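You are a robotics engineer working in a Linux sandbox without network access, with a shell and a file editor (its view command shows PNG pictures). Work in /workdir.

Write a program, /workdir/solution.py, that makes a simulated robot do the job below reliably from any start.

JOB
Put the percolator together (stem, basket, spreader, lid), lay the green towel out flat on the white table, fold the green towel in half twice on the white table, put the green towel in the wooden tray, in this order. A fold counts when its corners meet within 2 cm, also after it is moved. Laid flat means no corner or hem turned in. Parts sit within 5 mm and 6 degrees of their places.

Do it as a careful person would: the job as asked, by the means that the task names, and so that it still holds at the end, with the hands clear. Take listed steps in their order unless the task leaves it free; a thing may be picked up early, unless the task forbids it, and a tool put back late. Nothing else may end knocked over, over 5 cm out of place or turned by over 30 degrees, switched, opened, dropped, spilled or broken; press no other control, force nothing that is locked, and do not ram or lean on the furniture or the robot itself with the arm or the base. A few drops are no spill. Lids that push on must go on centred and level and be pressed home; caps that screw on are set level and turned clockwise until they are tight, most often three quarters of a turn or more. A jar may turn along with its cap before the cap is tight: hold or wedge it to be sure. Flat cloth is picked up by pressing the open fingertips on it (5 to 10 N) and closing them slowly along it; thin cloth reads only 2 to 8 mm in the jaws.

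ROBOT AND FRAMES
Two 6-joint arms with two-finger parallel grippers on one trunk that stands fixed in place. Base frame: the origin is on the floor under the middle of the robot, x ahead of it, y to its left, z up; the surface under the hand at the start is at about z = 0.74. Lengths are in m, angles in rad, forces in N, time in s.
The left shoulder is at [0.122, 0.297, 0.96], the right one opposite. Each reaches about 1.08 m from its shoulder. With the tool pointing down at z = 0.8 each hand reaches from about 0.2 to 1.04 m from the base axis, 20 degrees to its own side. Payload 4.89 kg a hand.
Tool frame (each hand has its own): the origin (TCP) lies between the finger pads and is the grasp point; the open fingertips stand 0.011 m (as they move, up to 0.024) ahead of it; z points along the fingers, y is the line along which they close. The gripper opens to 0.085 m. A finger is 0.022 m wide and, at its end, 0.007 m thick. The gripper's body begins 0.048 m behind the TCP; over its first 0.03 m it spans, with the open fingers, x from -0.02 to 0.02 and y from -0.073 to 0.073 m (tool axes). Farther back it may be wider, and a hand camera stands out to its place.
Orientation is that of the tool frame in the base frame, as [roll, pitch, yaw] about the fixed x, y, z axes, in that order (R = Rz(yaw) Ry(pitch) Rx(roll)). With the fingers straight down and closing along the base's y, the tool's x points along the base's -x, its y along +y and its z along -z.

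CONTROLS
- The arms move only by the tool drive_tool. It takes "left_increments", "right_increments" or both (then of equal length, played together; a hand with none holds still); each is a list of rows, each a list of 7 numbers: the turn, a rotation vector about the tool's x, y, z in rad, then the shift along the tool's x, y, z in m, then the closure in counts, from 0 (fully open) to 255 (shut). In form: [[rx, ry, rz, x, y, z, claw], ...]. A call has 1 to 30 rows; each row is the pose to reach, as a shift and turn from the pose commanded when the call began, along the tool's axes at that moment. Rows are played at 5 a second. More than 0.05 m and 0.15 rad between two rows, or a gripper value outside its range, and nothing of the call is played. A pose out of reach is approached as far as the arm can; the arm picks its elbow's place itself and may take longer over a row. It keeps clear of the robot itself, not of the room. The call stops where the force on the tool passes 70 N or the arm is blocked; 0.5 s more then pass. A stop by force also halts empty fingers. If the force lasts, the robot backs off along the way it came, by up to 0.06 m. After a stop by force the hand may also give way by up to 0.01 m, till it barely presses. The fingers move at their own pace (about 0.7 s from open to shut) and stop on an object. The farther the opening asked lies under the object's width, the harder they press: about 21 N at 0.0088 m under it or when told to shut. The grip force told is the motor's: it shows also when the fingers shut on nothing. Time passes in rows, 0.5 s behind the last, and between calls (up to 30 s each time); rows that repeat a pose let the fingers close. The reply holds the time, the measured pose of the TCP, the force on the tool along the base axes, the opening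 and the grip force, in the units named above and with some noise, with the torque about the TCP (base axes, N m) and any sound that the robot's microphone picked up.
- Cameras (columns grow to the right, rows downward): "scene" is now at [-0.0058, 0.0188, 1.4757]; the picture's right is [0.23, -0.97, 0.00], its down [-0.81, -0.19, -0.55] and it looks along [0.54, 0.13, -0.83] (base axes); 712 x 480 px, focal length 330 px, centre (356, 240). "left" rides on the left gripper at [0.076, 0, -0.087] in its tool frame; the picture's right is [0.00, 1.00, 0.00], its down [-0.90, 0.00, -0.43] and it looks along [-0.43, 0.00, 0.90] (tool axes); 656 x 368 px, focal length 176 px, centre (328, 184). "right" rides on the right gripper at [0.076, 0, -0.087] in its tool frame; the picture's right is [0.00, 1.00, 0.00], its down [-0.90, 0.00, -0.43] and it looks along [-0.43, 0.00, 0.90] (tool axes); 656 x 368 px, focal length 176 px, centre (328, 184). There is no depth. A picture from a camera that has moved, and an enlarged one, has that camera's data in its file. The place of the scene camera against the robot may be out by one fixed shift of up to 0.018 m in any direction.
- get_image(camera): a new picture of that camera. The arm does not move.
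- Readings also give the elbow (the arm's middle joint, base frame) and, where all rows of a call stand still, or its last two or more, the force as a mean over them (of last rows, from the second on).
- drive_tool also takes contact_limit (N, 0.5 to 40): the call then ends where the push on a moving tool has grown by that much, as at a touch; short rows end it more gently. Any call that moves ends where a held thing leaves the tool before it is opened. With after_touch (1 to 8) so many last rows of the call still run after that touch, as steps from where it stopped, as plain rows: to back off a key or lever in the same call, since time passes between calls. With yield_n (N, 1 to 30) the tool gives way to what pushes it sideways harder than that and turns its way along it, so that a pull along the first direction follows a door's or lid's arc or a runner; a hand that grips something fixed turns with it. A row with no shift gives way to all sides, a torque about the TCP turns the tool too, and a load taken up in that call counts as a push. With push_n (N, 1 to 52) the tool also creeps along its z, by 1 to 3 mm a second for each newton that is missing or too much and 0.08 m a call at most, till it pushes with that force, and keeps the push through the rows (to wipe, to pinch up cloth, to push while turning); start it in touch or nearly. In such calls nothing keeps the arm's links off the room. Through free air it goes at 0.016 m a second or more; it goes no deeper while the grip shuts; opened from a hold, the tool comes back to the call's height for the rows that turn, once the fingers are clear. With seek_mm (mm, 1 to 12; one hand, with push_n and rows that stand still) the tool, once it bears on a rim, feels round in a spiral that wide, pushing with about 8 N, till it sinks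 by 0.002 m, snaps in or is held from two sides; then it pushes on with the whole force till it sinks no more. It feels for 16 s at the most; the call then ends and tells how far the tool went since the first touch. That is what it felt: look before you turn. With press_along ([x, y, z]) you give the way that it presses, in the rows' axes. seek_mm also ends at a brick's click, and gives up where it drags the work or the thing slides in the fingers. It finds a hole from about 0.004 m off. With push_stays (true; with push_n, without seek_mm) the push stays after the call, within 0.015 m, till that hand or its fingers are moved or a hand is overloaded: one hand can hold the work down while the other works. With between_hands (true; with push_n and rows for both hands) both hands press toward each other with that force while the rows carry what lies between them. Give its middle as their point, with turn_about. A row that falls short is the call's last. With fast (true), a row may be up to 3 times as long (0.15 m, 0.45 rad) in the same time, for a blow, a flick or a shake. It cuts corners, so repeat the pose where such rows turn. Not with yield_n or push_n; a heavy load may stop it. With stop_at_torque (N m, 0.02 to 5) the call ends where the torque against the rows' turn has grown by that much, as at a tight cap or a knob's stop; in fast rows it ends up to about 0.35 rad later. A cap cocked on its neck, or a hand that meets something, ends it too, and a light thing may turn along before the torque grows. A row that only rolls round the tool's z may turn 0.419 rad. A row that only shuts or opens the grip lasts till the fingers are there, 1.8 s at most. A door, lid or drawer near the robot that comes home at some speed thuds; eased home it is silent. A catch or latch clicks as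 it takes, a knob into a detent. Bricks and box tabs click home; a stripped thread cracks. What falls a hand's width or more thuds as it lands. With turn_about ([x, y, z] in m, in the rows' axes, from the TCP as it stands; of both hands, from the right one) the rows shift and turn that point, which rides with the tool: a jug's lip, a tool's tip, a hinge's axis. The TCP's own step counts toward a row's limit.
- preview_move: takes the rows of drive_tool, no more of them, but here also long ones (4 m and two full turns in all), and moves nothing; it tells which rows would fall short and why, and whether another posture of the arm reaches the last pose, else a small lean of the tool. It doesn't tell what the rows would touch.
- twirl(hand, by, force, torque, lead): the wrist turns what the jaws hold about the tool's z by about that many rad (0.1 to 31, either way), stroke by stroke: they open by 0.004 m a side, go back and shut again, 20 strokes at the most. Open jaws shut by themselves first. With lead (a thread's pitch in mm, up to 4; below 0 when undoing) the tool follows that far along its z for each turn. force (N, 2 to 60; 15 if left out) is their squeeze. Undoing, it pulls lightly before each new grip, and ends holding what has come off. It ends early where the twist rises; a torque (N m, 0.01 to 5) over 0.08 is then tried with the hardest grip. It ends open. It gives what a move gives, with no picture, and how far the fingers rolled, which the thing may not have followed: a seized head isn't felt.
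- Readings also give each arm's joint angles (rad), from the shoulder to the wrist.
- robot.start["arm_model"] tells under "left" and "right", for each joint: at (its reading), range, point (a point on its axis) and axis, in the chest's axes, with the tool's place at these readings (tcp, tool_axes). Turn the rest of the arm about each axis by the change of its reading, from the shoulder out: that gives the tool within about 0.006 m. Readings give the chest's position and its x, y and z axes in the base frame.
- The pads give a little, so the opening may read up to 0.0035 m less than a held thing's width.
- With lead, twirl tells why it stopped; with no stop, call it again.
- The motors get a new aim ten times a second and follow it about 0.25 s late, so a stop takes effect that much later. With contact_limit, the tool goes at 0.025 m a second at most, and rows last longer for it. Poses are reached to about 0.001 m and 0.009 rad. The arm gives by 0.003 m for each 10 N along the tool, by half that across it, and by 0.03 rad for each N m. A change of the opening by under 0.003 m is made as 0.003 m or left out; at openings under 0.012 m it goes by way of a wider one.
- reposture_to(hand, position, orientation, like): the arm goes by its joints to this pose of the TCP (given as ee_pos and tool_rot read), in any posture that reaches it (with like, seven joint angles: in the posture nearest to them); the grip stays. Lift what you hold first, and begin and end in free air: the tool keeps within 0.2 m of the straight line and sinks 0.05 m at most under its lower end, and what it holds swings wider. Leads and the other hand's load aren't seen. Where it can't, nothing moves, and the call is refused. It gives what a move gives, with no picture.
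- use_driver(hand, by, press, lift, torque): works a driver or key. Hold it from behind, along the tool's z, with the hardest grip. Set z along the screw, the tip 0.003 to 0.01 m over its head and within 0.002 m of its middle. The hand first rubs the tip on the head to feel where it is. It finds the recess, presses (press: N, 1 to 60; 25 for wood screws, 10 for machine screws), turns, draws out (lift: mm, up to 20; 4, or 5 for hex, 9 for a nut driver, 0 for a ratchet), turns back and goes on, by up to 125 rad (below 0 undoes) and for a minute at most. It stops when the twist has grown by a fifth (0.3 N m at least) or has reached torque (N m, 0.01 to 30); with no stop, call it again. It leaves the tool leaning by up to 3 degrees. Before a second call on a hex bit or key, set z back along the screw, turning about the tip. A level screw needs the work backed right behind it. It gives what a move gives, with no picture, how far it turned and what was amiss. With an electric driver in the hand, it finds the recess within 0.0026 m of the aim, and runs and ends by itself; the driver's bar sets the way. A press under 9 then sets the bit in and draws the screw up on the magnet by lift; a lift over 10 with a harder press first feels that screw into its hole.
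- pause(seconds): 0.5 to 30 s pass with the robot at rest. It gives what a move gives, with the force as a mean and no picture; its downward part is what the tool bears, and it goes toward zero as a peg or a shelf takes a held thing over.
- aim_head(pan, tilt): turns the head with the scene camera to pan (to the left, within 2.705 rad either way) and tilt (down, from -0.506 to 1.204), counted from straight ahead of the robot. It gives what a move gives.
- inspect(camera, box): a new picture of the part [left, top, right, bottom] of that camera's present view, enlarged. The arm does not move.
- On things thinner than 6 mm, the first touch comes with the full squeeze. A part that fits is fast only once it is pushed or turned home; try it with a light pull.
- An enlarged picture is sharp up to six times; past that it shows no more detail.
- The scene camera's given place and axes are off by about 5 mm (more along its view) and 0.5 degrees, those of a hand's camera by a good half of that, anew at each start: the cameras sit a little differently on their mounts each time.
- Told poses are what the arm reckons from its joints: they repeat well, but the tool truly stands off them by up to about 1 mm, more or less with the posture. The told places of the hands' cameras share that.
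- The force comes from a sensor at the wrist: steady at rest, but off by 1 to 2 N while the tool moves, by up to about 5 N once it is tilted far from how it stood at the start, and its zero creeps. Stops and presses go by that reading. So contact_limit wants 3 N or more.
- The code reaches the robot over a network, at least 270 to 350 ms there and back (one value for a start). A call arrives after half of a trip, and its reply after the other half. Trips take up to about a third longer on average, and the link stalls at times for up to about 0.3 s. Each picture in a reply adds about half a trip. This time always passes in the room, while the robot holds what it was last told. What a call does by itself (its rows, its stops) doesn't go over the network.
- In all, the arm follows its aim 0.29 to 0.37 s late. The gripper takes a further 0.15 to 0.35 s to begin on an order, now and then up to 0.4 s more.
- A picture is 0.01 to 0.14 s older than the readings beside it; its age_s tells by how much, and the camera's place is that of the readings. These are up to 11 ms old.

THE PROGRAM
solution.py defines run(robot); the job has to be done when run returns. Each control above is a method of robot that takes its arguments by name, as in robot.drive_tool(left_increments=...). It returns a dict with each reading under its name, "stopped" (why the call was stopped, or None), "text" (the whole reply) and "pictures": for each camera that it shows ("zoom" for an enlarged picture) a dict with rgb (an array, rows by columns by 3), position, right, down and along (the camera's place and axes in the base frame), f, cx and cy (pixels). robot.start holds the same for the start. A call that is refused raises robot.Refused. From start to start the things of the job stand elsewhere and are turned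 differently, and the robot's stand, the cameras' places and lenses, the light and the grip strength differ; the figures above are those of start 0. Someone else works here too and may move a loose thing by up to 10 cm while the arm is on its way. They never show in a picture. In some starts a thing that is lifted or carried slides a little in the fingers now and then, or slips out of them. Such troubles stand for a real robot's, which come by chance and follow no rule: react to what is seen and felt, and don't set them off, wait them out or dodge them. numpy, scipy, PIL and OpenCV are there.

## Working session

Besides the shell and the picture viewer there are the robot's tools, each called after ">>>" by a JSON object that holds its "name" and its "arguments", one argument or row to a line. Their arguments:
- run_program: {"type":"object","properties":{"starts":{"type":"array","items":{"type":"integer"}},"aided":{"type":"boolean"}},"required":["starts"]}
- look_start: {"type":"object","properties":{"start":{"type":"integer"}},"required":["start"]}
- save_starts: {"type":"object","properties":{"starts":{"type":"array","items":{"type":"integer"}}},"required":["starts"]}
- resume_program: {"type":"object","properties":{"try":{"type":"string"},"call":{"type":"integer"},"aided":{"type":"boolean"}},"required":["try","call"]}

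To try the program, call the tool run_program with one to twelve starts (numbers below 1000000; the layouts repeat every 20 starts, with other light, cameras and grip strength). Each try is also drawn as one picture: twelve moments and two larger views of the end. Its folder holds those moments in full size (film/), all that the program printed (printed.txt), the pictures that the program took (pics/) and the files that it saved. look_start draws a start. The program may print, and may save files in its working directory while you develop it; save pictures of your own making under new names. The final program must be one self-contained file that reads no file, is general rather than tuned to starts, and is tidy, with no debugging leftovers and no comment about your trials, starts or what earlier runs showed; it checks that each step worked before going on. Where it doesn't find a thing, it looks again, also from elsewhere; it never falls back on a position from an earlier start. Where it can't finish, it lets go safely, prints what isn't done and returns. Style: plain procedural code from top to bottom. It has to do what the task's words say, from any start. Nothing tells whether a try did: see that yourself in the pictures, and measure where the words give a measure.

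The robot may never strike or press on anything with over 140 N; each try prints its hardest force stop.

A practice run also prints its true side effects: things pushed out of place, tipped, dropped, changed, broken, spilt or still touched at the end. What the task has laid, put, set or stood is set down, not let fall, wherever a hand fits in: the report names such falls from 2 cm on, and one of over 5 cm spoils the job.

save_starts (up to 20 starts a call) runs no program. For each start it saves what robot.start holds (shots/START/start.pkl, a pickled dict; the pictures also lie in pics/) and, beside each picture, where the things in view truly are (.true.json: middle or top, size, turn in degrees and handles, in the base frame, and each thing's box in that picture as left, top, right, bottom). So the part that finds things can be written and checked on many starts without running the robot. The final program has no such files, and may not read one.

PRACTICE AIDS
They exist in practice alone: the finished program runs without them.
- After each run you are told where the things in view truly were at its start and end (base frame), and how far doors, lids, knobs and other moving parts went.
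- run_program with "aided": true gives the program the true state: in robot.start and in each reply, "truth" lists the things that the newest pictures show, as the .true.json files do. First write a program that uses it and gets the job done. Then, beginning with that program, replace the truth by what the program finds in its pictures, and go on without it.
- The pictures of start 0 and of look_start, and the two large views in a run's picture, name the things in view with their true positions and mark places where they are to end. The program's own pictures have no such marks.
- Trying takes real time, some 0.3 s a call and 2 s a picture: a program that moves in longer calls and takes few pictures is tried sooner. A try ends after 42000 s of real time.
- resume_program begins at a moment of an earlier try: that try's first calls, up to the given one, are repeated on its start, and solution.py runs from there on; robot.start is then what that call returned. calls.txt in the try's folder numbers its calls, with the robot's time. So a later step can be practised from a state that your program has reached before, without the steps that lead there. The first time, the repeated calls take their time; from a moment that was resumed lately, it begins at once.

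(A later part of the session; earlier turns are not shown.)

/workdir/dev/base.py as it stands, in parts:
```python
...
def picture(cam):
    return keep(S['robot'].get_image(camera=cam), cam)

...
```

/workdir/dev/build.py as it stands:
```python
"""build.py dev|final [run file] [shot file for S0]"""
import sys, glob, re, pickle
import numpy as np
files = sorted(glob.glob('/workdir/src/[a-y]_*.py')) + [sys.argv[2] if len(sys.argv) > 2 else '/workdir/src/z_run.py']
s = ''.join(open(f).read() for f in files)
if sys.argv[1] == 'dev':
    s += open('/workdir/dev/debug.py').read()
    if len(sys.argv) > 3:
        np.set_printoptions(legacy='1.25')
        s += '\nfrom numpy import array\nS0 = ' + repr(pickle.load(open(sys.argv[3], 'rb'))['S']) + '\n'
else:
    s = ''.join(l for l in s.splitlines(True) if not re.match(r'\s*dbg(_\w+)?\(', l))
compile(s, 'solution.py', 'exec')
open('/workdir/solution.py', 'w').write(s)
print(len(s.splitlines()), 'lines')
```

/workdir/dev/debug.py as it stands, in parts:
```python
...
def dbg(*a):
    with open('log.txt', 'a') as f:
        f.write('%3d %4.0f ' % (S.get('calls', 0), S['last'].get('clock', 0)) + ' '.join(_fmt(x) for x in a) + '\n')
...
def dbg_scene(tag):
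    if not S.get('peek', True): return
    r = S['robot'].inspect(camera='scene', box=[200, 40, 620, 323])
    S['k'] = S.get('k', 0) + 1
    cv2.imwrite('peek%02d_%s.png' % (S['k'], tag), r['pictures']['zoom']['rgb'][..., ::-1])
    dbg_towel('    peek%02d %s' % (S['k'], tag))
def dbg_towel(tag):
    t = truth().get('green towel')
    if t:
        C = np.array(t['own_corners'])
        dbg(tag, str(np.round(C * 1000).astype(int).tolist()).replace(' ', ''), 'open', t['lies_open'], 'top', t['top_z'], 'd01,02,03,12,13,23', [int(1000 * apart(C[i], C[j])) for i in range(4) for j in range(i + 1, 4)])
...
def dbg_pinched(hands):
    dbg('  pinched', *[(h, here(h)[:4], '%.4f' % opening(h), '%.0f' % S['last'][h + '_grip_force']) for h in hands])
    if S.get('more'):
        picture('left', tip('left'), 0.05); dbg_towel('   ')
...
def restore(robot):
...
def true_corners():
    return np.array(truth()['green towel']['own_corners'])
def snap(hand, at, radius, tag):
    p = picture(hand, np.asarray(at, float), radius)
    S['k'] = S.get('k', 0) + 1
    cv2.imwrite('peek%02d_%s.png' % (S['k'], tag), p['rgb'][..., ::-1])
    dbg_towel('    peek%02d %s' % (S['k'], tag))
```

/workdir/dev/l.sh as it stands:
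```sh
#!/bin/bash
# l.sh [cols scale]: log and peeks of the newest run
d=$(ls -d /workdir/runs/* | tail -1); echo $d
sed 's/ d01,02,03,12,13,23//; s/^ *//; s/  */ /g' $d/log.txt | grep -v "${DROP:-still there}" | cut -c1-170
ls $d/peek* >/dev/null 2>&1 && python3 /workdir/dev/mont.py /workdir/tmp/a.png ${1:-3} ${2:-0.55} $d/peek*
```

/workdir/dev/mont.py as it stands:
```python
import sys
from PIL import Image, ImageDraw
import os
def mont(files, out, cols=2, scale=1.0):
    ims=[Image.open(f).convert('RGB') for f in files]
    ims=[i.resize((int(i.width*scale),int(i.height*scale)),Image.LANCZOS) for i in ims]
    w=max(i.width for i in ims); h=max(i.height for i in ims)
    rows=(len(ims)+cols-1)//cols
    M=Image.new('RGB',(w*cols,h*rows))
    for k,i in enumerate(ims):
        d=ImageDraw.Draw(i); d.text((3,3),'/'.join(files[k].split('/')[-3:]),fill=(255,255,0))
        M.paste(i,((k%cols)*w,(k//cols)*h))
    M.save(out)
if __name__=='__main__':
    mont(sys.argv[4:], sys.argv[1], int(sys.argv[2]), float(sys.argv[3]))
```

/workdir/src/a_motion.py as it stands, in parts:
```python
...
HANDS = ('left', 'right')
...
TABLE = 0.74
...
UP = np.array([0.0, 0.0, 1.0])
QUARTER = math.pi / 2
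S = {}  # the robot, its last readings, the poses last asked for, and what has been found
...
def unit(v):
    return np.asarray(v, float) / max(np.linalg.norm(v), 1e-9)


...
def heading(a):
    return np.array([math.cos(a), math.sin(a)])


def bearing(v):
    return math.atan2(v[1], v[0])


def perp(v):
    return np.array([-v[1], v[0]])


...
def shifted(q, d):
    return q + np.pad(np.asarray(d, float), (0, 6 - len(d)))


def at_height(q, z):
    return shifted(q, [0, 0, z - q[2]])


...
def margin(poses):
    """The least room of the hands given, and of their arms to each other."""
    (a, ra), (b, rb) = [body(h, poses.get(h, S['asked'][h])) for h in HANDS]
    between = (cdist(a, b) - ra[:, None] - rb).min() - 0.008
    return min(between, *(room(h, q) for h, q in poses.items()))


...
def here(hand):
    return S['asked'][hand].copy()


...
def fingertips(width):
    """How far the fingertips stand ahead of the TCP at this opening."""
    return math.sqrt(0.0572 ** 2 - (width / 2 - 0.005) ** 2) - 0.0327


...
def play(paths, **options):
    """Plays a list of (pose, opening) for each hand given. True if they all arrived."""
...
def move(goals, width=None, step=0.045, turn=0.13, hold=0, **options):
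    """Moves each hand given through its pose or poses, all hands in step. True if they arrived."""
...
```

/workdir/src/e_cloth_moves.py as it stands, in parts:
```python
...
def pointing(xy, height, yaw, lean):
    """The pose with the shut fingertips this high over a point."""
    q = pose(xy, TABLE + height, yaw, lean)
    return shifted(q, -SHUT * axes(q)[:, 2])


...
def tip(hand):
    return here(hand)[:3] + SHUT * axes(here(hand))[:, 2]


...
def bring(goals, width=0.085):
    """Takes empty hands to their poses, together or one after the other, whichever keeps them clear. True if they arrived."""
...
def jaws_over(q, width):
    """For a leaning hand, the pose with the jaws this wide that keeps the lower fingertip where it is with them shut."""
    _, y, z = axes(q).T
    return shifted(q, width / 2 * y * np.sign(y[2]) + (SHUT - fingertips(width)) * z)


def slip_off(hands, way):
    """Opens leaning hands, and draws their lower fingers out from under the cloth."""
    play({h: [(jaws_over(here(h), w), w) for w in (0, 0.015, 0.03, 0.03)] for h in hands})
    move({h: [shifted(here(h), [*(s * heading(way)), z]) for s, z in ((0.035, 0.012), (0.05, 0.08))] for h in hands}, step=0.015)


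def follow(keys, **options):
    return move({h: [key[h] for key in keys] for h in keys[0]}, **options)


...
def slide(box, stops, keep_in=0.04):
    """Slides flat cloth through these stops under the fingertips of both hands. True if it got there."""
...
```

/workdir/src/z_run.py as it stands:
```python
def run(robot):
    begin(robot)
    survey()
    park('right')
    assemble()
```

>>> {"name": "resume_program", "arguments": {
  "try": "063_start31",
  "call": 169,
  "aided": true
}}

```text
start 31: the program ran to its end; ended at 422 s after 29 calls; force stops 0; side effects: green towel is still touched; picture: runs/066_start31/film.png
truly, at the start (base frame, m): pump stem middle [0.588, 0.564, 0.811], turned 146.0 degrees; coffee basket middle [0.442, 0.565, 0.769], turned -5.0 degrees; spreader disc middle [0.322, 0.584, 0.755], turned 170.0 degrees; percolator lid middle [0.329, 0.338, 0.767], turned 93.0 degrees; green towel middle [0.491, 0.155, 0.757], its own corners [[0.467, 0.282, 0.741], [0.403, 0.184, 0.741], [0.571, 0.094, 0.741], [0.537, 0.273, 0.741]], 31% lying open; white table top [0.625, 0.045, 0.74], turned -90.0 degrees; linen tray top [0.472, -0.373, 0.745], turned -104.0 degrees; percolator pot middle [0.495, 0.385, 0.814], turned -90.0 degrees; draining board middle [0.425, 0.445, 0.744], turned -90.0 degrees
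truly, at the end (base frame, m): pump stem middle [0.587, 0.574, 0.811], turned 144.0 degrees; coffee basket middle [0.441, 0.579, 0.769], turned -7.0 degrees; spreader disc middle [0.321, 0.602, 0.755], turned 169.0 degrees; percolator lid middle [0.32, 0.371, 0.767], turned 84.0 degrees; green towel middle [0.642, 0.073, 0.744], its own corners [[0.793, 0.176, 0.744], [0.789, 0.176, 0.741], [0.496, 0.186, 0.743], [0.512, 0.175, 0.764]], 49% lying open; white table top [0.625, 0.045, 0.74], turned -90.0 degrees; linen tray top [0.472, -0.373, 0.745], turned -104.0 degrees; percolator pot middle [0.489, 0.398, 0.814], turned -92.0 degrees; draining board middle [0.42, 0.46, 0.744], turned -92.0 degrees; wooden tray middle [0.472, -0.373, 0.754], turned -104.0 degrees
```

```bash
cd /workdir; dev/l.sh 4 0.6
```

```text
/workdir/runs/066_start31
3 377 slide -0.100 [0.551 0.041 0. ] (0.645 0.070 0.000) hands [0.6217 0.1117 0.7653 0. ] [ 0.4803 -0.0297 0.7653 0. ]
10 391 start [[793,177,743],[789,177,741],[491,178,741],[500,181,741]] open 0.520 top 0.753 (4 302 293 298 289 9)
10 391 margin 0.014 0.014
14 403 stopped: stopped in row 6 (right hand): the force on the tool changed by as much as was asked; the commanded pose now lies on the row's line, as far along as t 0.0
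16 406 peek01 spine [[793,177,743],[789,177,741],[491,178,741],[500,181,741]] open 0.510 top 0.753 (4 302 293 298 289 9)
18 408 peek02 before [[792,176,744],[788,177,741],[492,181,741],[501,182,741]] open 0.490 top 0.794 (5 300 291 296 287 9)
20 411 peek03 in [[792,176,744],[788,177,741],[491,177,741],[501,181,741]] open 0.480 top 0.794 (5 301 291 297 287 10)
22 413 peek04 at [[793,176,744],[789,177,741],[493,179,741],[502,182,741]] open 0.490 top 0.769 (5 300 291 296 287 9)
24 416 peek05 at [[793,176,744],[789,176,741],[499,186,742],[508,189,741]] open 0.500 top 0.769 (5 294 285 290 281 9)
26 418 peek06 at [[793,176,744],[789,176,741],[497,186,745],[509,187,745]] open 0.500 top 0.770 (5 296 284 292 280 12)
27 421 stopped: stopped in row 3 (left hand): the arm was blocked (forearm on something outside); the commanded pose is now the measured one 0.026 0.009
27 421 pinched (left [ 0.5023 0.1575 0.7855 -1.5793] 0.0017 26) (right [ 0.5067 -0.038 0.7819 3.1331] 0.0021 26)
28 421 peek07 shut [[793,176,744],[789,176,741],[496,186,743],[512,175,764]] open 0.490 top 0.780 (5 297 281 293 277 28)
29 421 peek08 shut [[793,176,744],[789,176,741],[496,186,743],[512,175,764]] open 0.490 top 0.780 (5 297 281 293 277 28)
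29 421 real time 178
```

View /workdir/tmp/a.png

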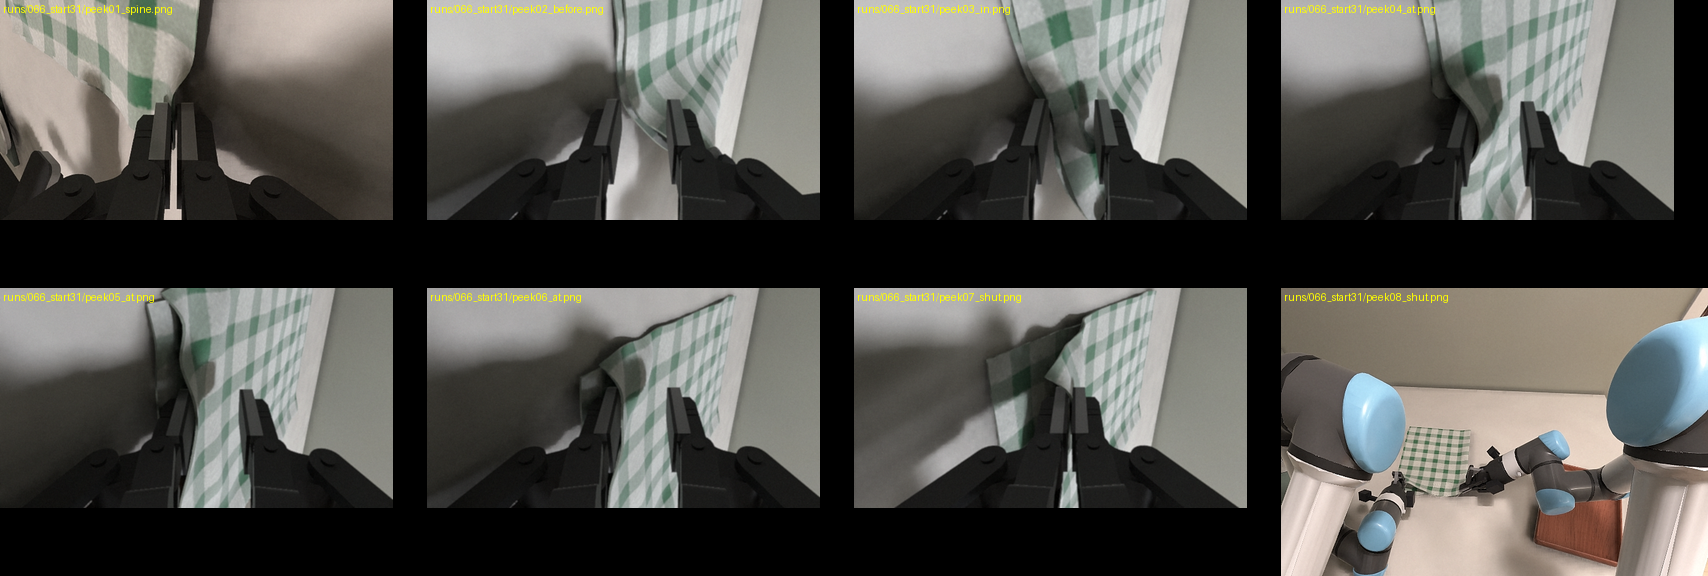

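```bash
cd /workdir && cat > dev/r3.py <<'E'


def run(robot):
    restore(robot)
    picture('left', np.append(S['middle'], TABLE), 0.1)
    C = true_corners()[:, :2]
    dbg_towel('start')
    near, far = C[2:].mean(0), C[:2].mean(0)
    u = unit(far - near); v = perp(u); way = bearing(u)
    n0, n1 = unit(u - v), unit(-u - v)
    d, w, inside = 0.048, 0.036, 0.013
    qa = pointing(near + (d - w / 2) * n0, 0.005, way - 0.75 * np.pi, (0, 0))
    b0 = near + inside * u - (0.223 - 0.018) * v
    qb = pointing(b0, 0.006, way + np.pi, 0.8 * v)
    closing = [(shifted(jaws_over(qb, x), -0.7 * x * v), x) for x in (0.036, 0.029, 0.022, 0.015, 0, 0)]
    before = closing[0][0]
    dbg('margin', margin({'left': qa, 'right': qb}))
    bring({'left': at_height(qa, TABLE + 0.07), 'right': shifted(before, 0.05 * UP)}, w)
    move({'right': shifted(before, 0.008 * UP), 'left': at_height(qa, TABLE + fingertips(w) + 0.008)}, step=0.03)
    move({'right': shifted(before, -0.004 * UP)}, step=0.002, contact_limit=3)
    play({'right': [(shifted(q, (here('right')[2] - before[2] + 0.001) * UP), x) for q, x in closing]})
    move({'left': here('left')}, hold=4, push_n=8)
    play({'left': [(shifted(here('left'), (w - x) / 2 * n0), x) for x in (*np.arange(w, 0.019, -0.0055), 0.016)]}, push_n=10)
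    move({'left': shifted(here('left'), 0.006 * n0)}, width=0.0, push_n=10, hold=1)
    dbg_pinched(HANDS)
    snap('left', tip('left'), 0.05, 'pinched')
    starts = {h: tip(h)[:2] for h in HANDS}
    ends = {'left': far + (d - 0.004) * n1, 'right': far - inside * u - 0.205 * v}
    top = {'left': 0.147 - 0.031, 'right': 0.147 - inside}
    def key(t, k, z=0, lean=0.8):
        return {'left': pointing(starts['left'] + t * (ends['left'] - starts['left']), k * top['left'] + z, way - 0.75 * np.pi + t * QUARTER, lean * heading(way - 0.25 * np.pi - t * QUARTER)),
                'right': pointing(starts['right'] + t * (ends['right'] - starts['right']), k * top['right'] + z, way + np.pi * (1 - t), 0.8 * v)}
    keys = [key(0.02, 0, 0.02, 0.1), key(0.2, 0.5, 0, 0.3), key(0.42, 0.94, 0, 0.45), key(0.5, 1, 0, 0.5), key(0.85, 0.3, 0.015)]
    dbg([margin(k) for k in keys])
    follow(keys[:4], step=0.02)
    dbg_scene('top')
    follow(keys[4:], step=0.02)
    for h in HANDS:
        snap(h, np.append(ends[h], TABLE), 0.07, 'over' + h[0])
    follow([key(1, 0, 0.016)], step=0.015, hold=1)
    dbg_pinched(HANDS)
    snap('left', tip('left'), 0.06, 'down')
    slip_off(['left'], bearing(-n1))
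    snap('left', np.append(far, TABLE), 0.06, 'off')
    slip_off(['right'], bearing(-v))
    snap('right', np.append(ends['right'], TABLE), 0.06, 'offr')
    dbg_scene('end')
E
python3 dev/build.py dev dev/r3.py runs/047_start31/shot027.pkl
```

```text
1645 lines
```

>>> {"name": "resume_program", "arguments": {
  "try": "063_start31",
  "call": 169,
  "aided": true
}}

```text
start 31: the program ran to its end; ended at 419 s after 27 calls; force stops 0; side effects: none; picture: runs/067_start31/film.png
truly, at the start (base frame, m): pump stem middle [0.588, 0.564, 0.811], turned 146.0 degrees; coffee basket middle [0.442, 0.565, 0.769], turned -5.0 degrees; spreader disc middle [0.322, 0.584, 0.755], turned 170.0 degrees; percolator lid middle [0.329, 0.338, 0.767], turned 93.0 degrees; green towel middle [0.491, 0.155, 0.757], its own corners [[0.467, 0.282, 0.741], [0.403, 0.184, 0.741], [0.571, 0.094, 0.741], [0.537, 0.273, 0.741]], 31% lying open; white table top [0.625, 0.045, 0.74], turned -90.0 degrees; linen tray top [0.472, -0.373, 0.745], turned -104.0 degrees; percolator pot middle [0.495, 0.385, 0.814], turned -90.0 degrees; draining board middle [0.425, 0.445, 0.744], turned -90.0 degrees
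truly, at the end (base frame, m): pump stem middle [0.588, 0.564, 0.811], turned 146.0 degrees; spreader disc middle [0.322, 0.584, 0.755], turned 170.0 degrees; percolator lid middle [0.329, 0.338, 0.767], turned 93.0 degrees; green towel middle [0.625, 0.045, 0.745], its own corners [[0.699, 0.151, 0.744], [0.695, 0.151, 0.741], [0.637, 0.137, 0.746], [0.675, 0.133, 0.768]], 26% lying open; white table top [0.625, 0.045, 0.74], turned -90.0 degrees; linen tray top [0.472, -0.373, 0.745], turned -104.0 degrees; percolator pot middle [0.495, 0.385, 0.814], turned -90.0 degrees; wooden tray middle [0.472, -0.373, 0.754], turned -104.0 degrees; draining board middle [0.425, 0.445, 0.744], turned -90.0 degrees
```

```bash
cd /workdir; DROP='force on the tool\|overr\|offr' dev/l.sh 4 0.6
```

```text
/workdir/runs/067_start31
4 377 start [[699,149,744],[695,149,741],[398,148,741],[407,150,741]] open 0.510 top 0.753 (5 301 292 297 288 9)
4 377 margin 0.003
12 396 pinched (left [ 0.4359 0.1165 0.7666 -2.3562] 0.0036 7) (right [ 0.4155 -0.0734 0.7618 3.1416] 0.0021 26)
13 396 peek01 pinched [[698,152,744],[694,152,741],[423,125,740],[431,130,741]] open 0.490 top 0.760 (5 276 267 272 263 9)
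13 396 (0.016 0.077 0.066 0.068 0.095)
15 401 peek02 top [[698,151,744],[694,152,741],[439,61,743],[542,117,842]] open 0.350 top 0.886 (5 274 187 270 185 153)
17 404 peek03 overl [[698,152,744],[694,152,741],[498,59,766],[620,114,789]] open 0.290 top 0.804 (5 221 97 218 96 135)
19 408 pinched (left [ 0.6782 0.1302 0.7729 -0.7854] 0.0032 6) (right [ 0.684 -0.0734 0.7729 0. ] 0.0021 26)
20 408 peek05 down [[699,151,744],[695,151,741],[633,136,751],[655,113,756]] open 0.260 top 0.776 (5 68 59 64 57 32)
23 413 peek06 off [[699,151,744],[695,151,741],[638,137,746],[676,133,768]] open 0.260 top 0.772 (5 62 37 58 37 44)
27 418 peek08 end [[699,151,744],[695,151,741],[637,137,746],[675,133,768]] open 0.260 top 0.772 (5 63 38 59 38 44)
27 418 real time 131
```

View /workdir/tmp/a.png

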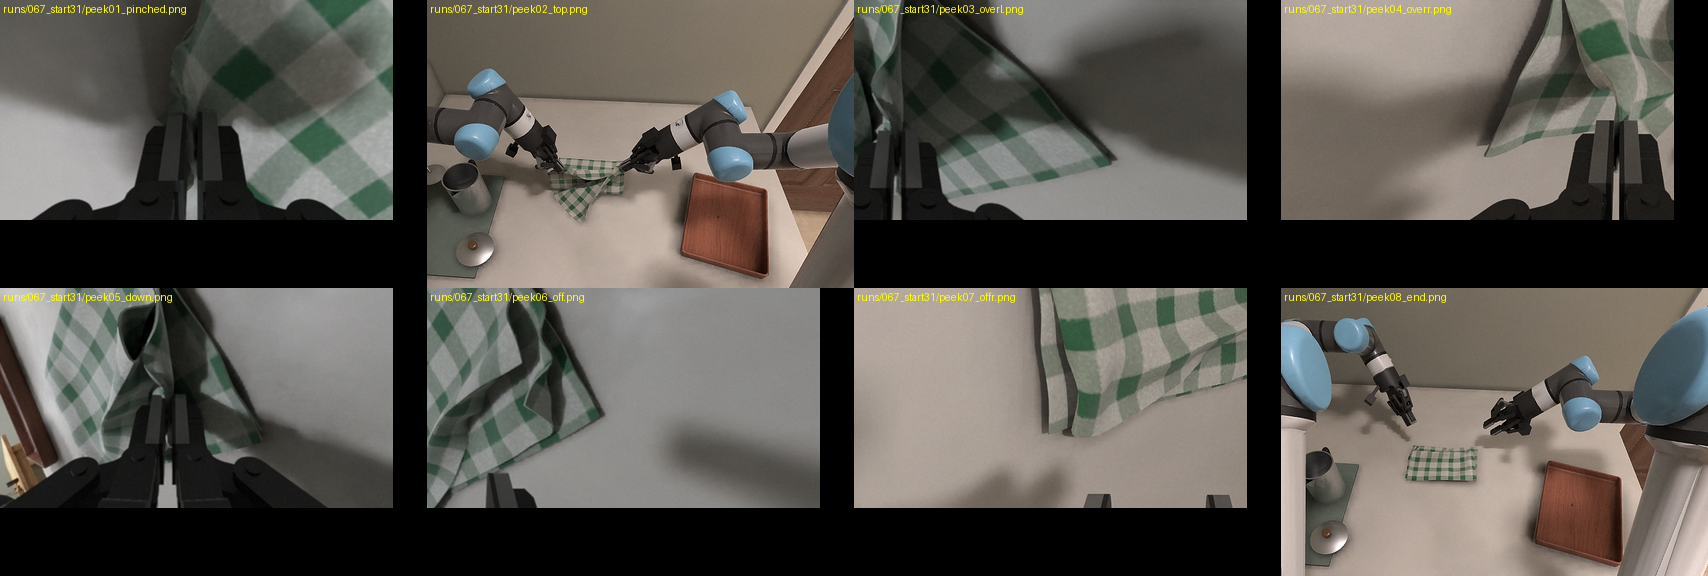

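```bash
cd /workdir && cat > dev/r3.py <<'E'


def run(robot):
    restore(robot)
    slide({'at': np.array([0.551, 0.041]), 'turn': 0.0, 'size': np.array([0.297, 0.224])}, [[0.62, 0.041, 0.0]], 0.03)
    picture('left', np.append(S['middle'], TABLE), 0.1)
    C = true_corners()[:, :2]
    dbg_towel('start')
    near, far = C[2:].mean(0), C[:2].mean(0)
    u = unit(far - near); v = perp(u); way = bearing(u)
    inside, deep, lean, w = 0.013, 0.02, 0.82, 0.03
    b0 = near + inside * u - (0.223 - 0.018) * v
    qb = pointing(b0, 0.006, way + np.pi, 0.8 * v)
    closing = [(shifted(jaws_over(qb, x), -0.7 * x * v), x) for x in (0.036, 0.029, 0.022, 0.015, 0, 0)]
    before = closing[0][0]
    def qa(s, into, z=0.0075):
        return pointing(near - s * v + into * u, z, way - QUARTER, lean * u)
    bring({'left': jaws_over(qa(0.15, -0.03, 0.05), w), 'right': shifted(before, 0.05 * UP)}, 0.036)
    move({'right': shifted(before, 0.008 * UP)}, step=0.03)
    move({'right': shifted(before, -0.004 * UP)}, step=0.002, contact_limit=3)
    play({'right': [(shifted(q, (here('right')[2] - before[2] + 0.001) * UP), x) for q, x in closing], 'left': [(here('left'), w)]})
    move({'right': shifted(here('right'), [*(0.055 * v), 0.09]), 'left': jaws_over(qa(0.155, -0.025), w)}, step=0.02)
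    snap('left', tip('left'), 0.06, 'before')
    move({'left': jaws_over(qa(0.155, deep), w)}, step=0.012)
    dbg('margin', margin({h: here(h) for h in HANDS}))
    snap('left', tip('left'), 0.06, 'in')
    for s, ahead, z in ((0.11, 0.025, 0.06), (0.06, 0.005, 0.03), (0.025, 0.005, 0.025)):
        move({'left': jaws_over(qa(s, deep), w), 'right': pointing(b0 + ahead * v, z, way + np.pi, 0.8 * v)}, step=0.012)
        snap('left', tip('left'), 0.06, 'at')
    play({'left': [(jaws_over(qa(0.025, deep), x), x) for x in (0.022, 0.015, 0, 0)]})
    dbg_pinched(HANDS)
    snap('left', tip('left'), 0.06, 'shut')
    starts = {h: tip(h)[:2] for h in HANDS}
    ends = {'left': far - 0.016 * u - 0.025 * v, 'right': far - inside * u - 0.205 * v}
    top = {'left': 0.147 - 0.02, 'right': 0.147 - inside}
    def key(t, k, z=0):
        return {'left': pointing(starts['left'] + t * (ends['left'] - starts['left']), k * top['left'] + z, way - QUARTER, (lean - 1.2 * t) * u),
                'right': pointing(starts['right'] + t * (ends['right'] - starts['right']), k * top['right'] + z, way + np.pi * (1 - t), 0.8 * v)}
    keys = [key(0.2, 0.5), key(0.42, 0.94), key(0.5, 1), key(0.85, 0.3, 0.015), key(1, 0, 0.015)]
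    dbg([margin(k) for k in keys])
    follow(keys[:3], step=0.02)
    dbg_scene('top')
    follow(keys[3:], step=0.02, hold=1)
    snap('left', tip('left'), 0.06, 'down')
    slip_off(['left'], way)
    snap('left', np.append(far, TABLE), 0.06, 'off')
    slip_off(['right'], bearing(-v))
    dbg_scene('end')
E
python3 dev/build.py dev dev/r3.py runs/047_start31/shot027.pkl
```

```text
1646 lines
```

>>> {"name": "resume_program", "arguments": {
  "try": "063_start31",
  "call": 169,
  "aided": true
}}

```text
start 31: the program ran to its end; ended at 440 s after 37 calls; force stops 0; side effects: none; picture: runs/068_start31/film.png
truly, at the start (base frame, m): pump stem middle [0.588, 0.564, 0.811], turned 146.0 degrees; coffee basket middle [0.442, 0.565, 0.769], turned -5.0 degrees; spreader disc middle [0.322, 0.584, 0.755], turned 170.0 degrees; percolator lid middle [0.329, 0.338, 0.767], turned 93.0 degrees; green towel middle [0.491, 0.155, 0.757], its own corners [[0.467, 0.282, 0.741], [0.403, 0.184, 0.741], [0.571, 0.094, 0.741], [0.537, 0.273, 0.741]], 31% lying open; white table top [0.625, 0.045, 0.74], turned -90.0 degrees; linen tray top [0.472, -0.373, 0.745], turned -104.0 degrees; percolator pot middle [0.495, 0.385, 0.814], turned -90.0 degrees; draining board middle [0.425, 0.445, 0.744], turned -90.0 degrees
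truly, at the end (base frame, m): pump stem middle [0.588, 0.564, 0.811], turned 146.0 degrees; coffee basket middle [0.442, 0.565, 0.769], turned -5.0 degrees; spreader disc middle [0.322, 0.584, 0.755], turned 170.0 degrees; percolator lid middle [0.329, 0.338, 0.767], turned 93.0 degrees; green towel middle [0.674, 0.024, 0.748], its own corners [[0.751, 0.142, 0.744], [0.749, 0.142, 0.741], [0.654, 0.12, 0.746], [0.615, 0.085, 0.747]], 27% lying open; white table top [0.625, 0.045, 0.74], turned -90.0 degrees; linen tray top [0.472, -0.373, 0.745], turned -104.0 degrees; wooden tray middle [0.472, -0.373, 0.754], turned -104.0 degrees; percolator pot middle [0.495, 0.385, 0.814], turned -90.0 degrees
```

```bash
cd /workdir; DROP='force on the tool\|overr\|offr' dev/l.sh 4 0.6
```

```text
/workdir/runs/068_start31
3 377 slide -0.100 [0.551 0.041 0. ] (0.620 0.041 0.000) hands [0.6217 0.1117 0.7653 0. ] [ 0.4803 -0.0297 0.7653 0. ]
10 391 start [[767,149,743],[763,150,741],[465,150,741],[475,152,741]] open 0.510 top 0.753 (4 302 292 298 288 10)
17 407 peek01 before [[766,137,744],[762,138,741],[466,169,741],[476,170,741]] open 0.450 top 0.839 (5 301 291 297 287 10)
18 410 margin -0.027
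19 410 peek02 in [[766,137,744],[762,138,741],[466,168,741],[476,169,741]] open 0.450 top 0.841 (5 301 291 297 287 10)
21 412 peek03 at [[766,137,744],[762,138,741],[470,170,754],[478,171,750]] open 0.450 top 0.807 (5 298 290 294 286 9)
23 415 peek04 at [[767,137,744],[764,137,741],[474,150,765],[483,150,766]] open 0.450 top 0.797 (4 294 285 291 282 9)
25 417 peek05 at [[766,137,744],[762,138,741],[500,150,796],[504,151,794]] open 0.450 top 0.800 (5 271 267 267 263 4)
26 420 pinched (left [ 0.4721 0.126 0.7641 -1.5759] 0.0000 21) (right [ 0.4819 -0.0665 0.7819 3.1365] 0.0021 26)
27 420 peek06 shut [[766,137,744],[762,138,741],[477,152,771],[481,152,770]] open 0.470 top 0.776 (5 290 286 286 282 4)
27 420 (0.044 0.117 0.135 0.136 0.078)
29 424 peek07 top [[751,141,744],[749,141,741],[638,118,745],[609,85,753]] open 0.320 top 0.877 (3 115 152 113 151 44)
31 428 peek08 down [[751,142,744],[749,142,741],[654,120,745],[619,85,747]] open 0.270 top 0.777 (3 99 143 97 142 49)
34 434 peek09 off [[751,141,744],[749,142,741],[654,120,745],[619,85,747]] open 0.270 top 0.777 (3 99 143 97 142 49)
37 439 peek10 end [[751,142,744],[749,142,741],[654,120,746],[615,85,747]] open 0.270 top 0.780 (3 99 147 97 145 52)
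37 439 real time 171
```

View /workdir/tmp/a.png

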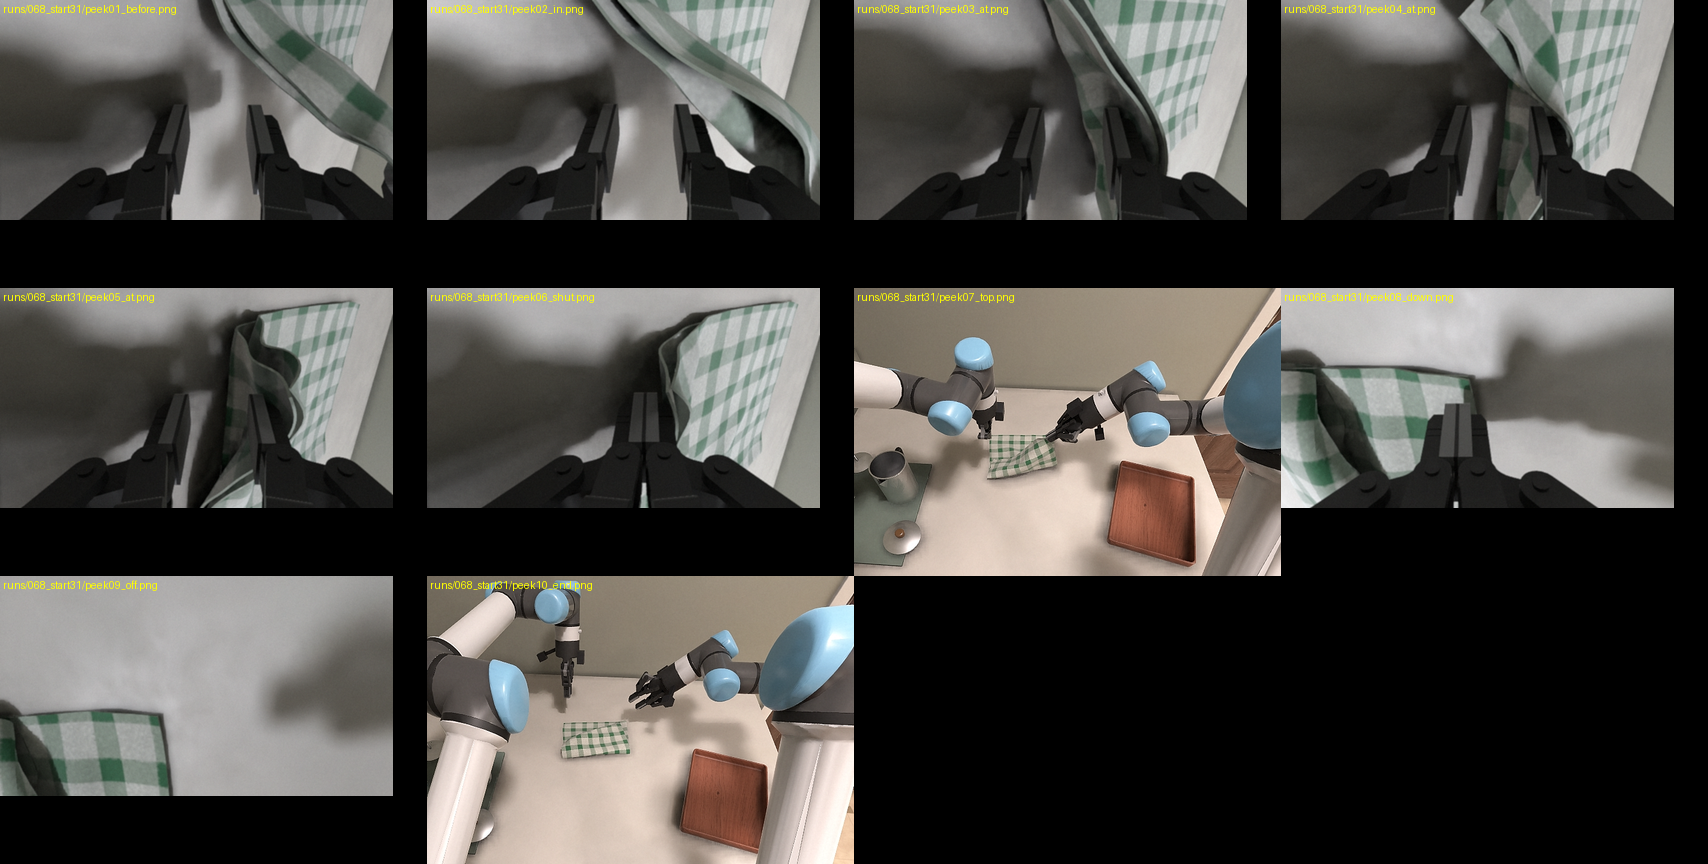

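```bash
cd /workdir; wc -l src/*.py; cat src/a_motion.py
```

```text
  243 src/a_motion.py
  254 src/b_seeing.py
  275 src/c_percolator.py
  137 src/d_cloth_seeing.py
  247 src/e_cloth_moves.py
  204 src/f_flatten.py
  130 src/g_fold.py
    5 src/z_run.py
 1495 total
"""Puts the percolator together, lays the green towel flat, folds it twice and puts it in the tray.

A hand's pose is [x, y, z, yaw, lean x, lean y]: at yaw 0 the jaws close along y and the camera stands
on the robot's side; the lean is the way and the angle that the fingertips swing from straight down.
"""
import math

import cv2
import numpy as np
from scipy.optimize import least_squares
from scipy.signal import fftconvolve
from scipy.spatial.distance import cdist
from scipy.spatial.transform import Rotation as Rot

HANDS = ('left', 'right')
SIDE = {'left': 1, 'right': -1}
TABLE = 0.74
FLIP = np.diag([-1.0, 1.0, -1.0])
UP = np.array([0.0, 0.0, 1.0])
QUARTER = math.pi / 2

S = {}  # the robot, its last readings, the poses last asked for, and what has been found


class Unfinished(Exception):
    """A step could not be done."""


# ---------------------------------------------------------------- geometry

def unit(v):
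    return np.asarray(v, float) / max(np.linalg.norm(v), 1e-9)


def wrap(a):
    return (a + np.pi) % (2 * np.pi) - np.pi


def heading(a):
    return np.array([math.cos(a), math.sin(a)])


def bearing(v):
    return math.atan2(v[1], v[0])


def perp(v):
    return np.array([-v[1], v[0]])


def apart(a, b):
    return float(np.linalg.norm(np.asarray(a) - b))


def pose(xy, z, yaw=0.0, lean=(0.0, 0.0)):
    return np.array([xy[0], xy[1], z, yaw, lean[0], lean[1]], float)


def axes(q):
    return cv2.Rodrigues(np.array([q[5], -q[4], 0]))[0] @ cv2.Rodrigues(q[3] * UP)[0] @ FLIP


def pose_of(position, R, near_yaw):
    sideways = np.hypot(R[0, 2], R[1, 2])
    lean = R[:2, 2] * math.atan2(sideways, -R[2, 2]) / max(sideways, 1e-9)
    level = Rot.from_rotvec([-lean[1], lean[0], 0]).as_matrix() @ R @ FLIP
    return np.array([*position, near_yaw + wrap(bearing(level[:, 0]) - near_yaw), *lean])


def shifted(q, d):
    return q + np.pad(np.asarray(d, float), (0, 6 - len(d)))


def at_height(q, z):
    return shifted(q, [0, 0, z - q[2]])


def inset(box, xy):
    """How far points lie inside a rectangle; below zero outside it."""
    u = heading(box['turn'])
    d = np.asarray(xy) - box['at']
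    return np.minimum(box['size'][0] / 2 - np.abs(d @ u), box['size'][1] / 2 - np.abs(d @ perp(u)))


# ---------------------------------------------------------------- the arms' bodies

def arm_points(hand, q):
    """The arm's base, the forearm's end, the wrist's two bends, and the bearing of the arm's plane."""
    base = np.array([0.06, 0.42 * SIDE[hand], 0.96])
    z = axes(q)[:, 2]
    wrist = q[:3] - 0.242 * z
    d = wrist - base
    swing = bearing(d) + SIDE[hand] * math.asin(min(1, 0.1333 / np.hypot(d[0], d[1])))
    n = np.append(perp(heading(swing)), 0)
    bend = wrist - 0.0997 * unit(np.cross(z, n))
    return base, bend + SIDE[hand] * 0.1333 * n, bend, wrist, swing


def body(hand, q):
    """The arm at this pose as a set of balls: their centres and radii."""
    base, end, bend, wrist, swing = arm_points(hand, q)
    n, d, far = np.append(perp(heading(swing)), 0), unit(end - base), apart(end, base)
    along = (far ** 2 + 0.425 ** 2 - 0.392 ** 2) / (2 * far)
    up = np.cross(d, n)
    elbow = base + along * d + math.sqrt(max(0.425 ** 2 - along ** 2, 0)) * up * np.sign(up[2])
    inner, p, (x, y, z) = -SIDE[hand] * n, q[:3], axes(q).T
    links = [(base + 0.138 * inner, elbow + 0.138 * inner, 0.062), (elbow + 0.138 * inner, elbow, 0.062),
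             (elbow, end, 0.045), (end - 0.02 * inner, bend, 0.045), (bend, wrist, 0.045),
             (wrist - 0.02 * z, p - 0.09 * z, 0.045), (p - 0.06 * z - 0.045 * y, p - 0.06 * z + 0.045 * y, 0.028),
             (p - 0.04 * z, p + 0.01 * z, 0.016), (p - 0.11 * z, p - 0.09 * z + 0.08 * x, 0.02)]
    t = np.linspace(0, 1, 12)[:, None]
    return np.concatenate([a + t * (b - a) for a, b, _ in links]), np.repeat([r for _, _, r in links], len(t))


def room(hand, q):
    """The least of the arm's margins at this pose: to the walls, the finished percolator, its own base and its joints' ends."""
    base, end, _, wrist, swing = arm_points(hand, q)
    centres, radii = body(hand, q)
    u = heading(S['table']['turn'])
    along_edges = (centres[:, :2] - S['table']['at']) @ np.array([u, perp(u)]).T
    walls = (S['table']['size'] / 2 + 0.005 - along_edges - radii[:, None]).min()
    near = apart(wrist[:2], base[:2]) - np.interp(q[2], [0.8, 0.95], [0.275, 0.225])
    pot = off_pot(centres, radii, 0.07, 0.165) if S.get('assembled') else 1.0
    return min(walls, pot, near, 0.82 - apart(end, base), 0.2 * (3.05 - abs(q[3] - swing)))


def off_pot(centres, radii, radius, height):
    beside, over = np.linalg.norm(centres[:, :2] - S['pot'][:2], axis=1) - radius, centres[:, 2] - S['pot'][2] - height
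    return (np.hypot(np.maximum(over, 0), np.maximum(beside, 0)) - radii).min()


def margin(poses):
    """The least room of the hands given, and of their arms to each other."""
    (a, ra), (b, rb) = [body(h, poses.get(h, S['asked'][h])) for h in HANDS]
    between = (cdist(a, b) - ra[:, None] - rb).min() - 0.008
    return min(between, *(room(h, q) for h, q in poses.items()))


def room_beside(hand, q):
    return margin({hand: q})


def within_reach(hand, q, free=room):
    """The nearest pose at the same height that leaves the arm room."""
    for r in np.arange(0, 0.4, 0.015):
        q_best = max((shifted(q, r * heading(a)) for a in np.arange(8 if r else 1) * np.pi / 4), key=lambda p: free(hand, p))
        if free(hand, q_best) >= 0.02:
            break
    return q_best


# ---------------------------------------------------------------- moving

def measured(hand):
    r = S['last']
    R = Rot.from_euler('xyz', r[hand + '_tool_rot']).as_matrix()
    return pose_of(r[hand + '_ee_pos'], R, -SIDE[hand] * r[hand + '_joint angles'][0])


def here(hand):
    return S['asked'][hand].copy()


def opening(hand):
    return S['last'][hand + '_gripper_width']


def fingertips(width):
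    """How far the fingertips stand ahead of the TCP at this opening."""
    return math.sqrt(0.0572 ** 2 - (width / 2 - 0.005) ** 2) - 0.0327


def rows_for(q0, path):
    R0 = axes(q0)
    return [[*map(float, Rot.from_matrix(R0.T @ axes(q)).as_rotvec()), *map(float, R0.T @ (q[:3] - q0[:3])),
             float(np.clip(255 * (1 - width / 0.0853), 0, 255))] for q, width in path]


def play(paths, **options):
    """Plays a list of (pose, opening) for each hand given. True if they all arrived."""
    n = max(len(path) for path in paths.values())
    paths = {h: path + path[-1:] * (n - len(path)) for h, path in paths.items()}
    for i in range(0, n, 30):
        part = {h: path[i:i + 30] for h, path in paths.items()}
        S['last'] = S['robot'].drive_tool(**{h + '_increments': rows_for(here(h), part[h]) for h in part}, **options)
        arrived = not S['last']['stopped']
        for h in part:
            q, S['width'][h] = part[h][-1][0].copy(), part[h][-1][1]
            m = measured(h)
            off, turned = apart(m[:3], q[:3]), np.abs(m[3:] - q[3:]).max()
            arrived = arrived and (off < 0.01 or 'push_n' in options) and turned < 0.06
            if S['last']['stopped'] or 'push_n' in options or off > 0.002:
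                q[:3] = m[:3]
            if turned > 0.02:
                q[3:] = m[3:]
            S['asked'][h] = q
        if not arrived:
            dbg('  stopped:', (S['last']['stopped'] or 'short ' + ' '.join(l for l in S['last']['text'].split('\n') if not l.startswith(('left_', 'right_', 'clock', 'chest', 'head', 'left joints', 'right joints'))))[:150], off, turned)
            return False
    return True


def move(goals, width=None, step=0.045, turn=0.13, hold=0, **options):
    """Moves each hand given through its pose or poses, all hands in step. True if they arrived."""
    goals = {h: np.atleast_2d(g) for h, g in goals.items()}
    now, paths = {h: here(h) for h in goals}, {h: [] for h in goals}
    for k in range(max(len(g) for g in goals.values())):
        way = {h: g[min(k, len(g) - 1)] - now[h] for h, g in goals.items()}
        n = max(1, *(math.ceil(max(np.linalg.norm(d[:3]) / step, np.linalg.norm(d[3:]) / turn) - 1e-6) for d in way.values()))
        for h in goals:
            paths[h] += [(now[h] + way[h] * j / n, S['width'][h] if width is None else width) for j in range(1, n + 1)]
            now[h] = now[h] + way[h]
    return play({h: path + path[-1:] * hold for h, path in paths.items()}, **options)


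def travel(hand, q, over, **options):
    """Goes to a pose by way of this height at least."""
    q0 = here(hand)
    return move({hand: [at_height(q0, max(q0[2], over)), at_height(q, max(q[2], over)), q]}, **options)


def set_jaws(hand, width):
    move({hand: here(hand)}, width=width, hold=1)


def parking(hand):
    return within_reach(hand, pose((0.42, 0.45 * SIDE[hand]), 1.05, -SIDE[hand] * QUARTER / 2))


def park(hand):
    travel(hand, parking(hand), 1.0, width=0.085)


def begin(robot):
    S.update(robot=robot, last=robot.start, lens={}, mount={h: np.zeros(6) for h in HANDS})
    S['asked'] = {h: measured(h) for h in HANDS}
    S['width'] = {h: opening(h) for h in HANDS}
    for h in HANDS:
        pic, q = robot.start['pictures'][h], measured(h)
        R = axes(q)
        S['lens'][h] = dict(pic, position=R.T @ (pic['position'] - q[:3]), **{k: R.T @ pic[k] for k in ('right', 'down', 'along')})
```

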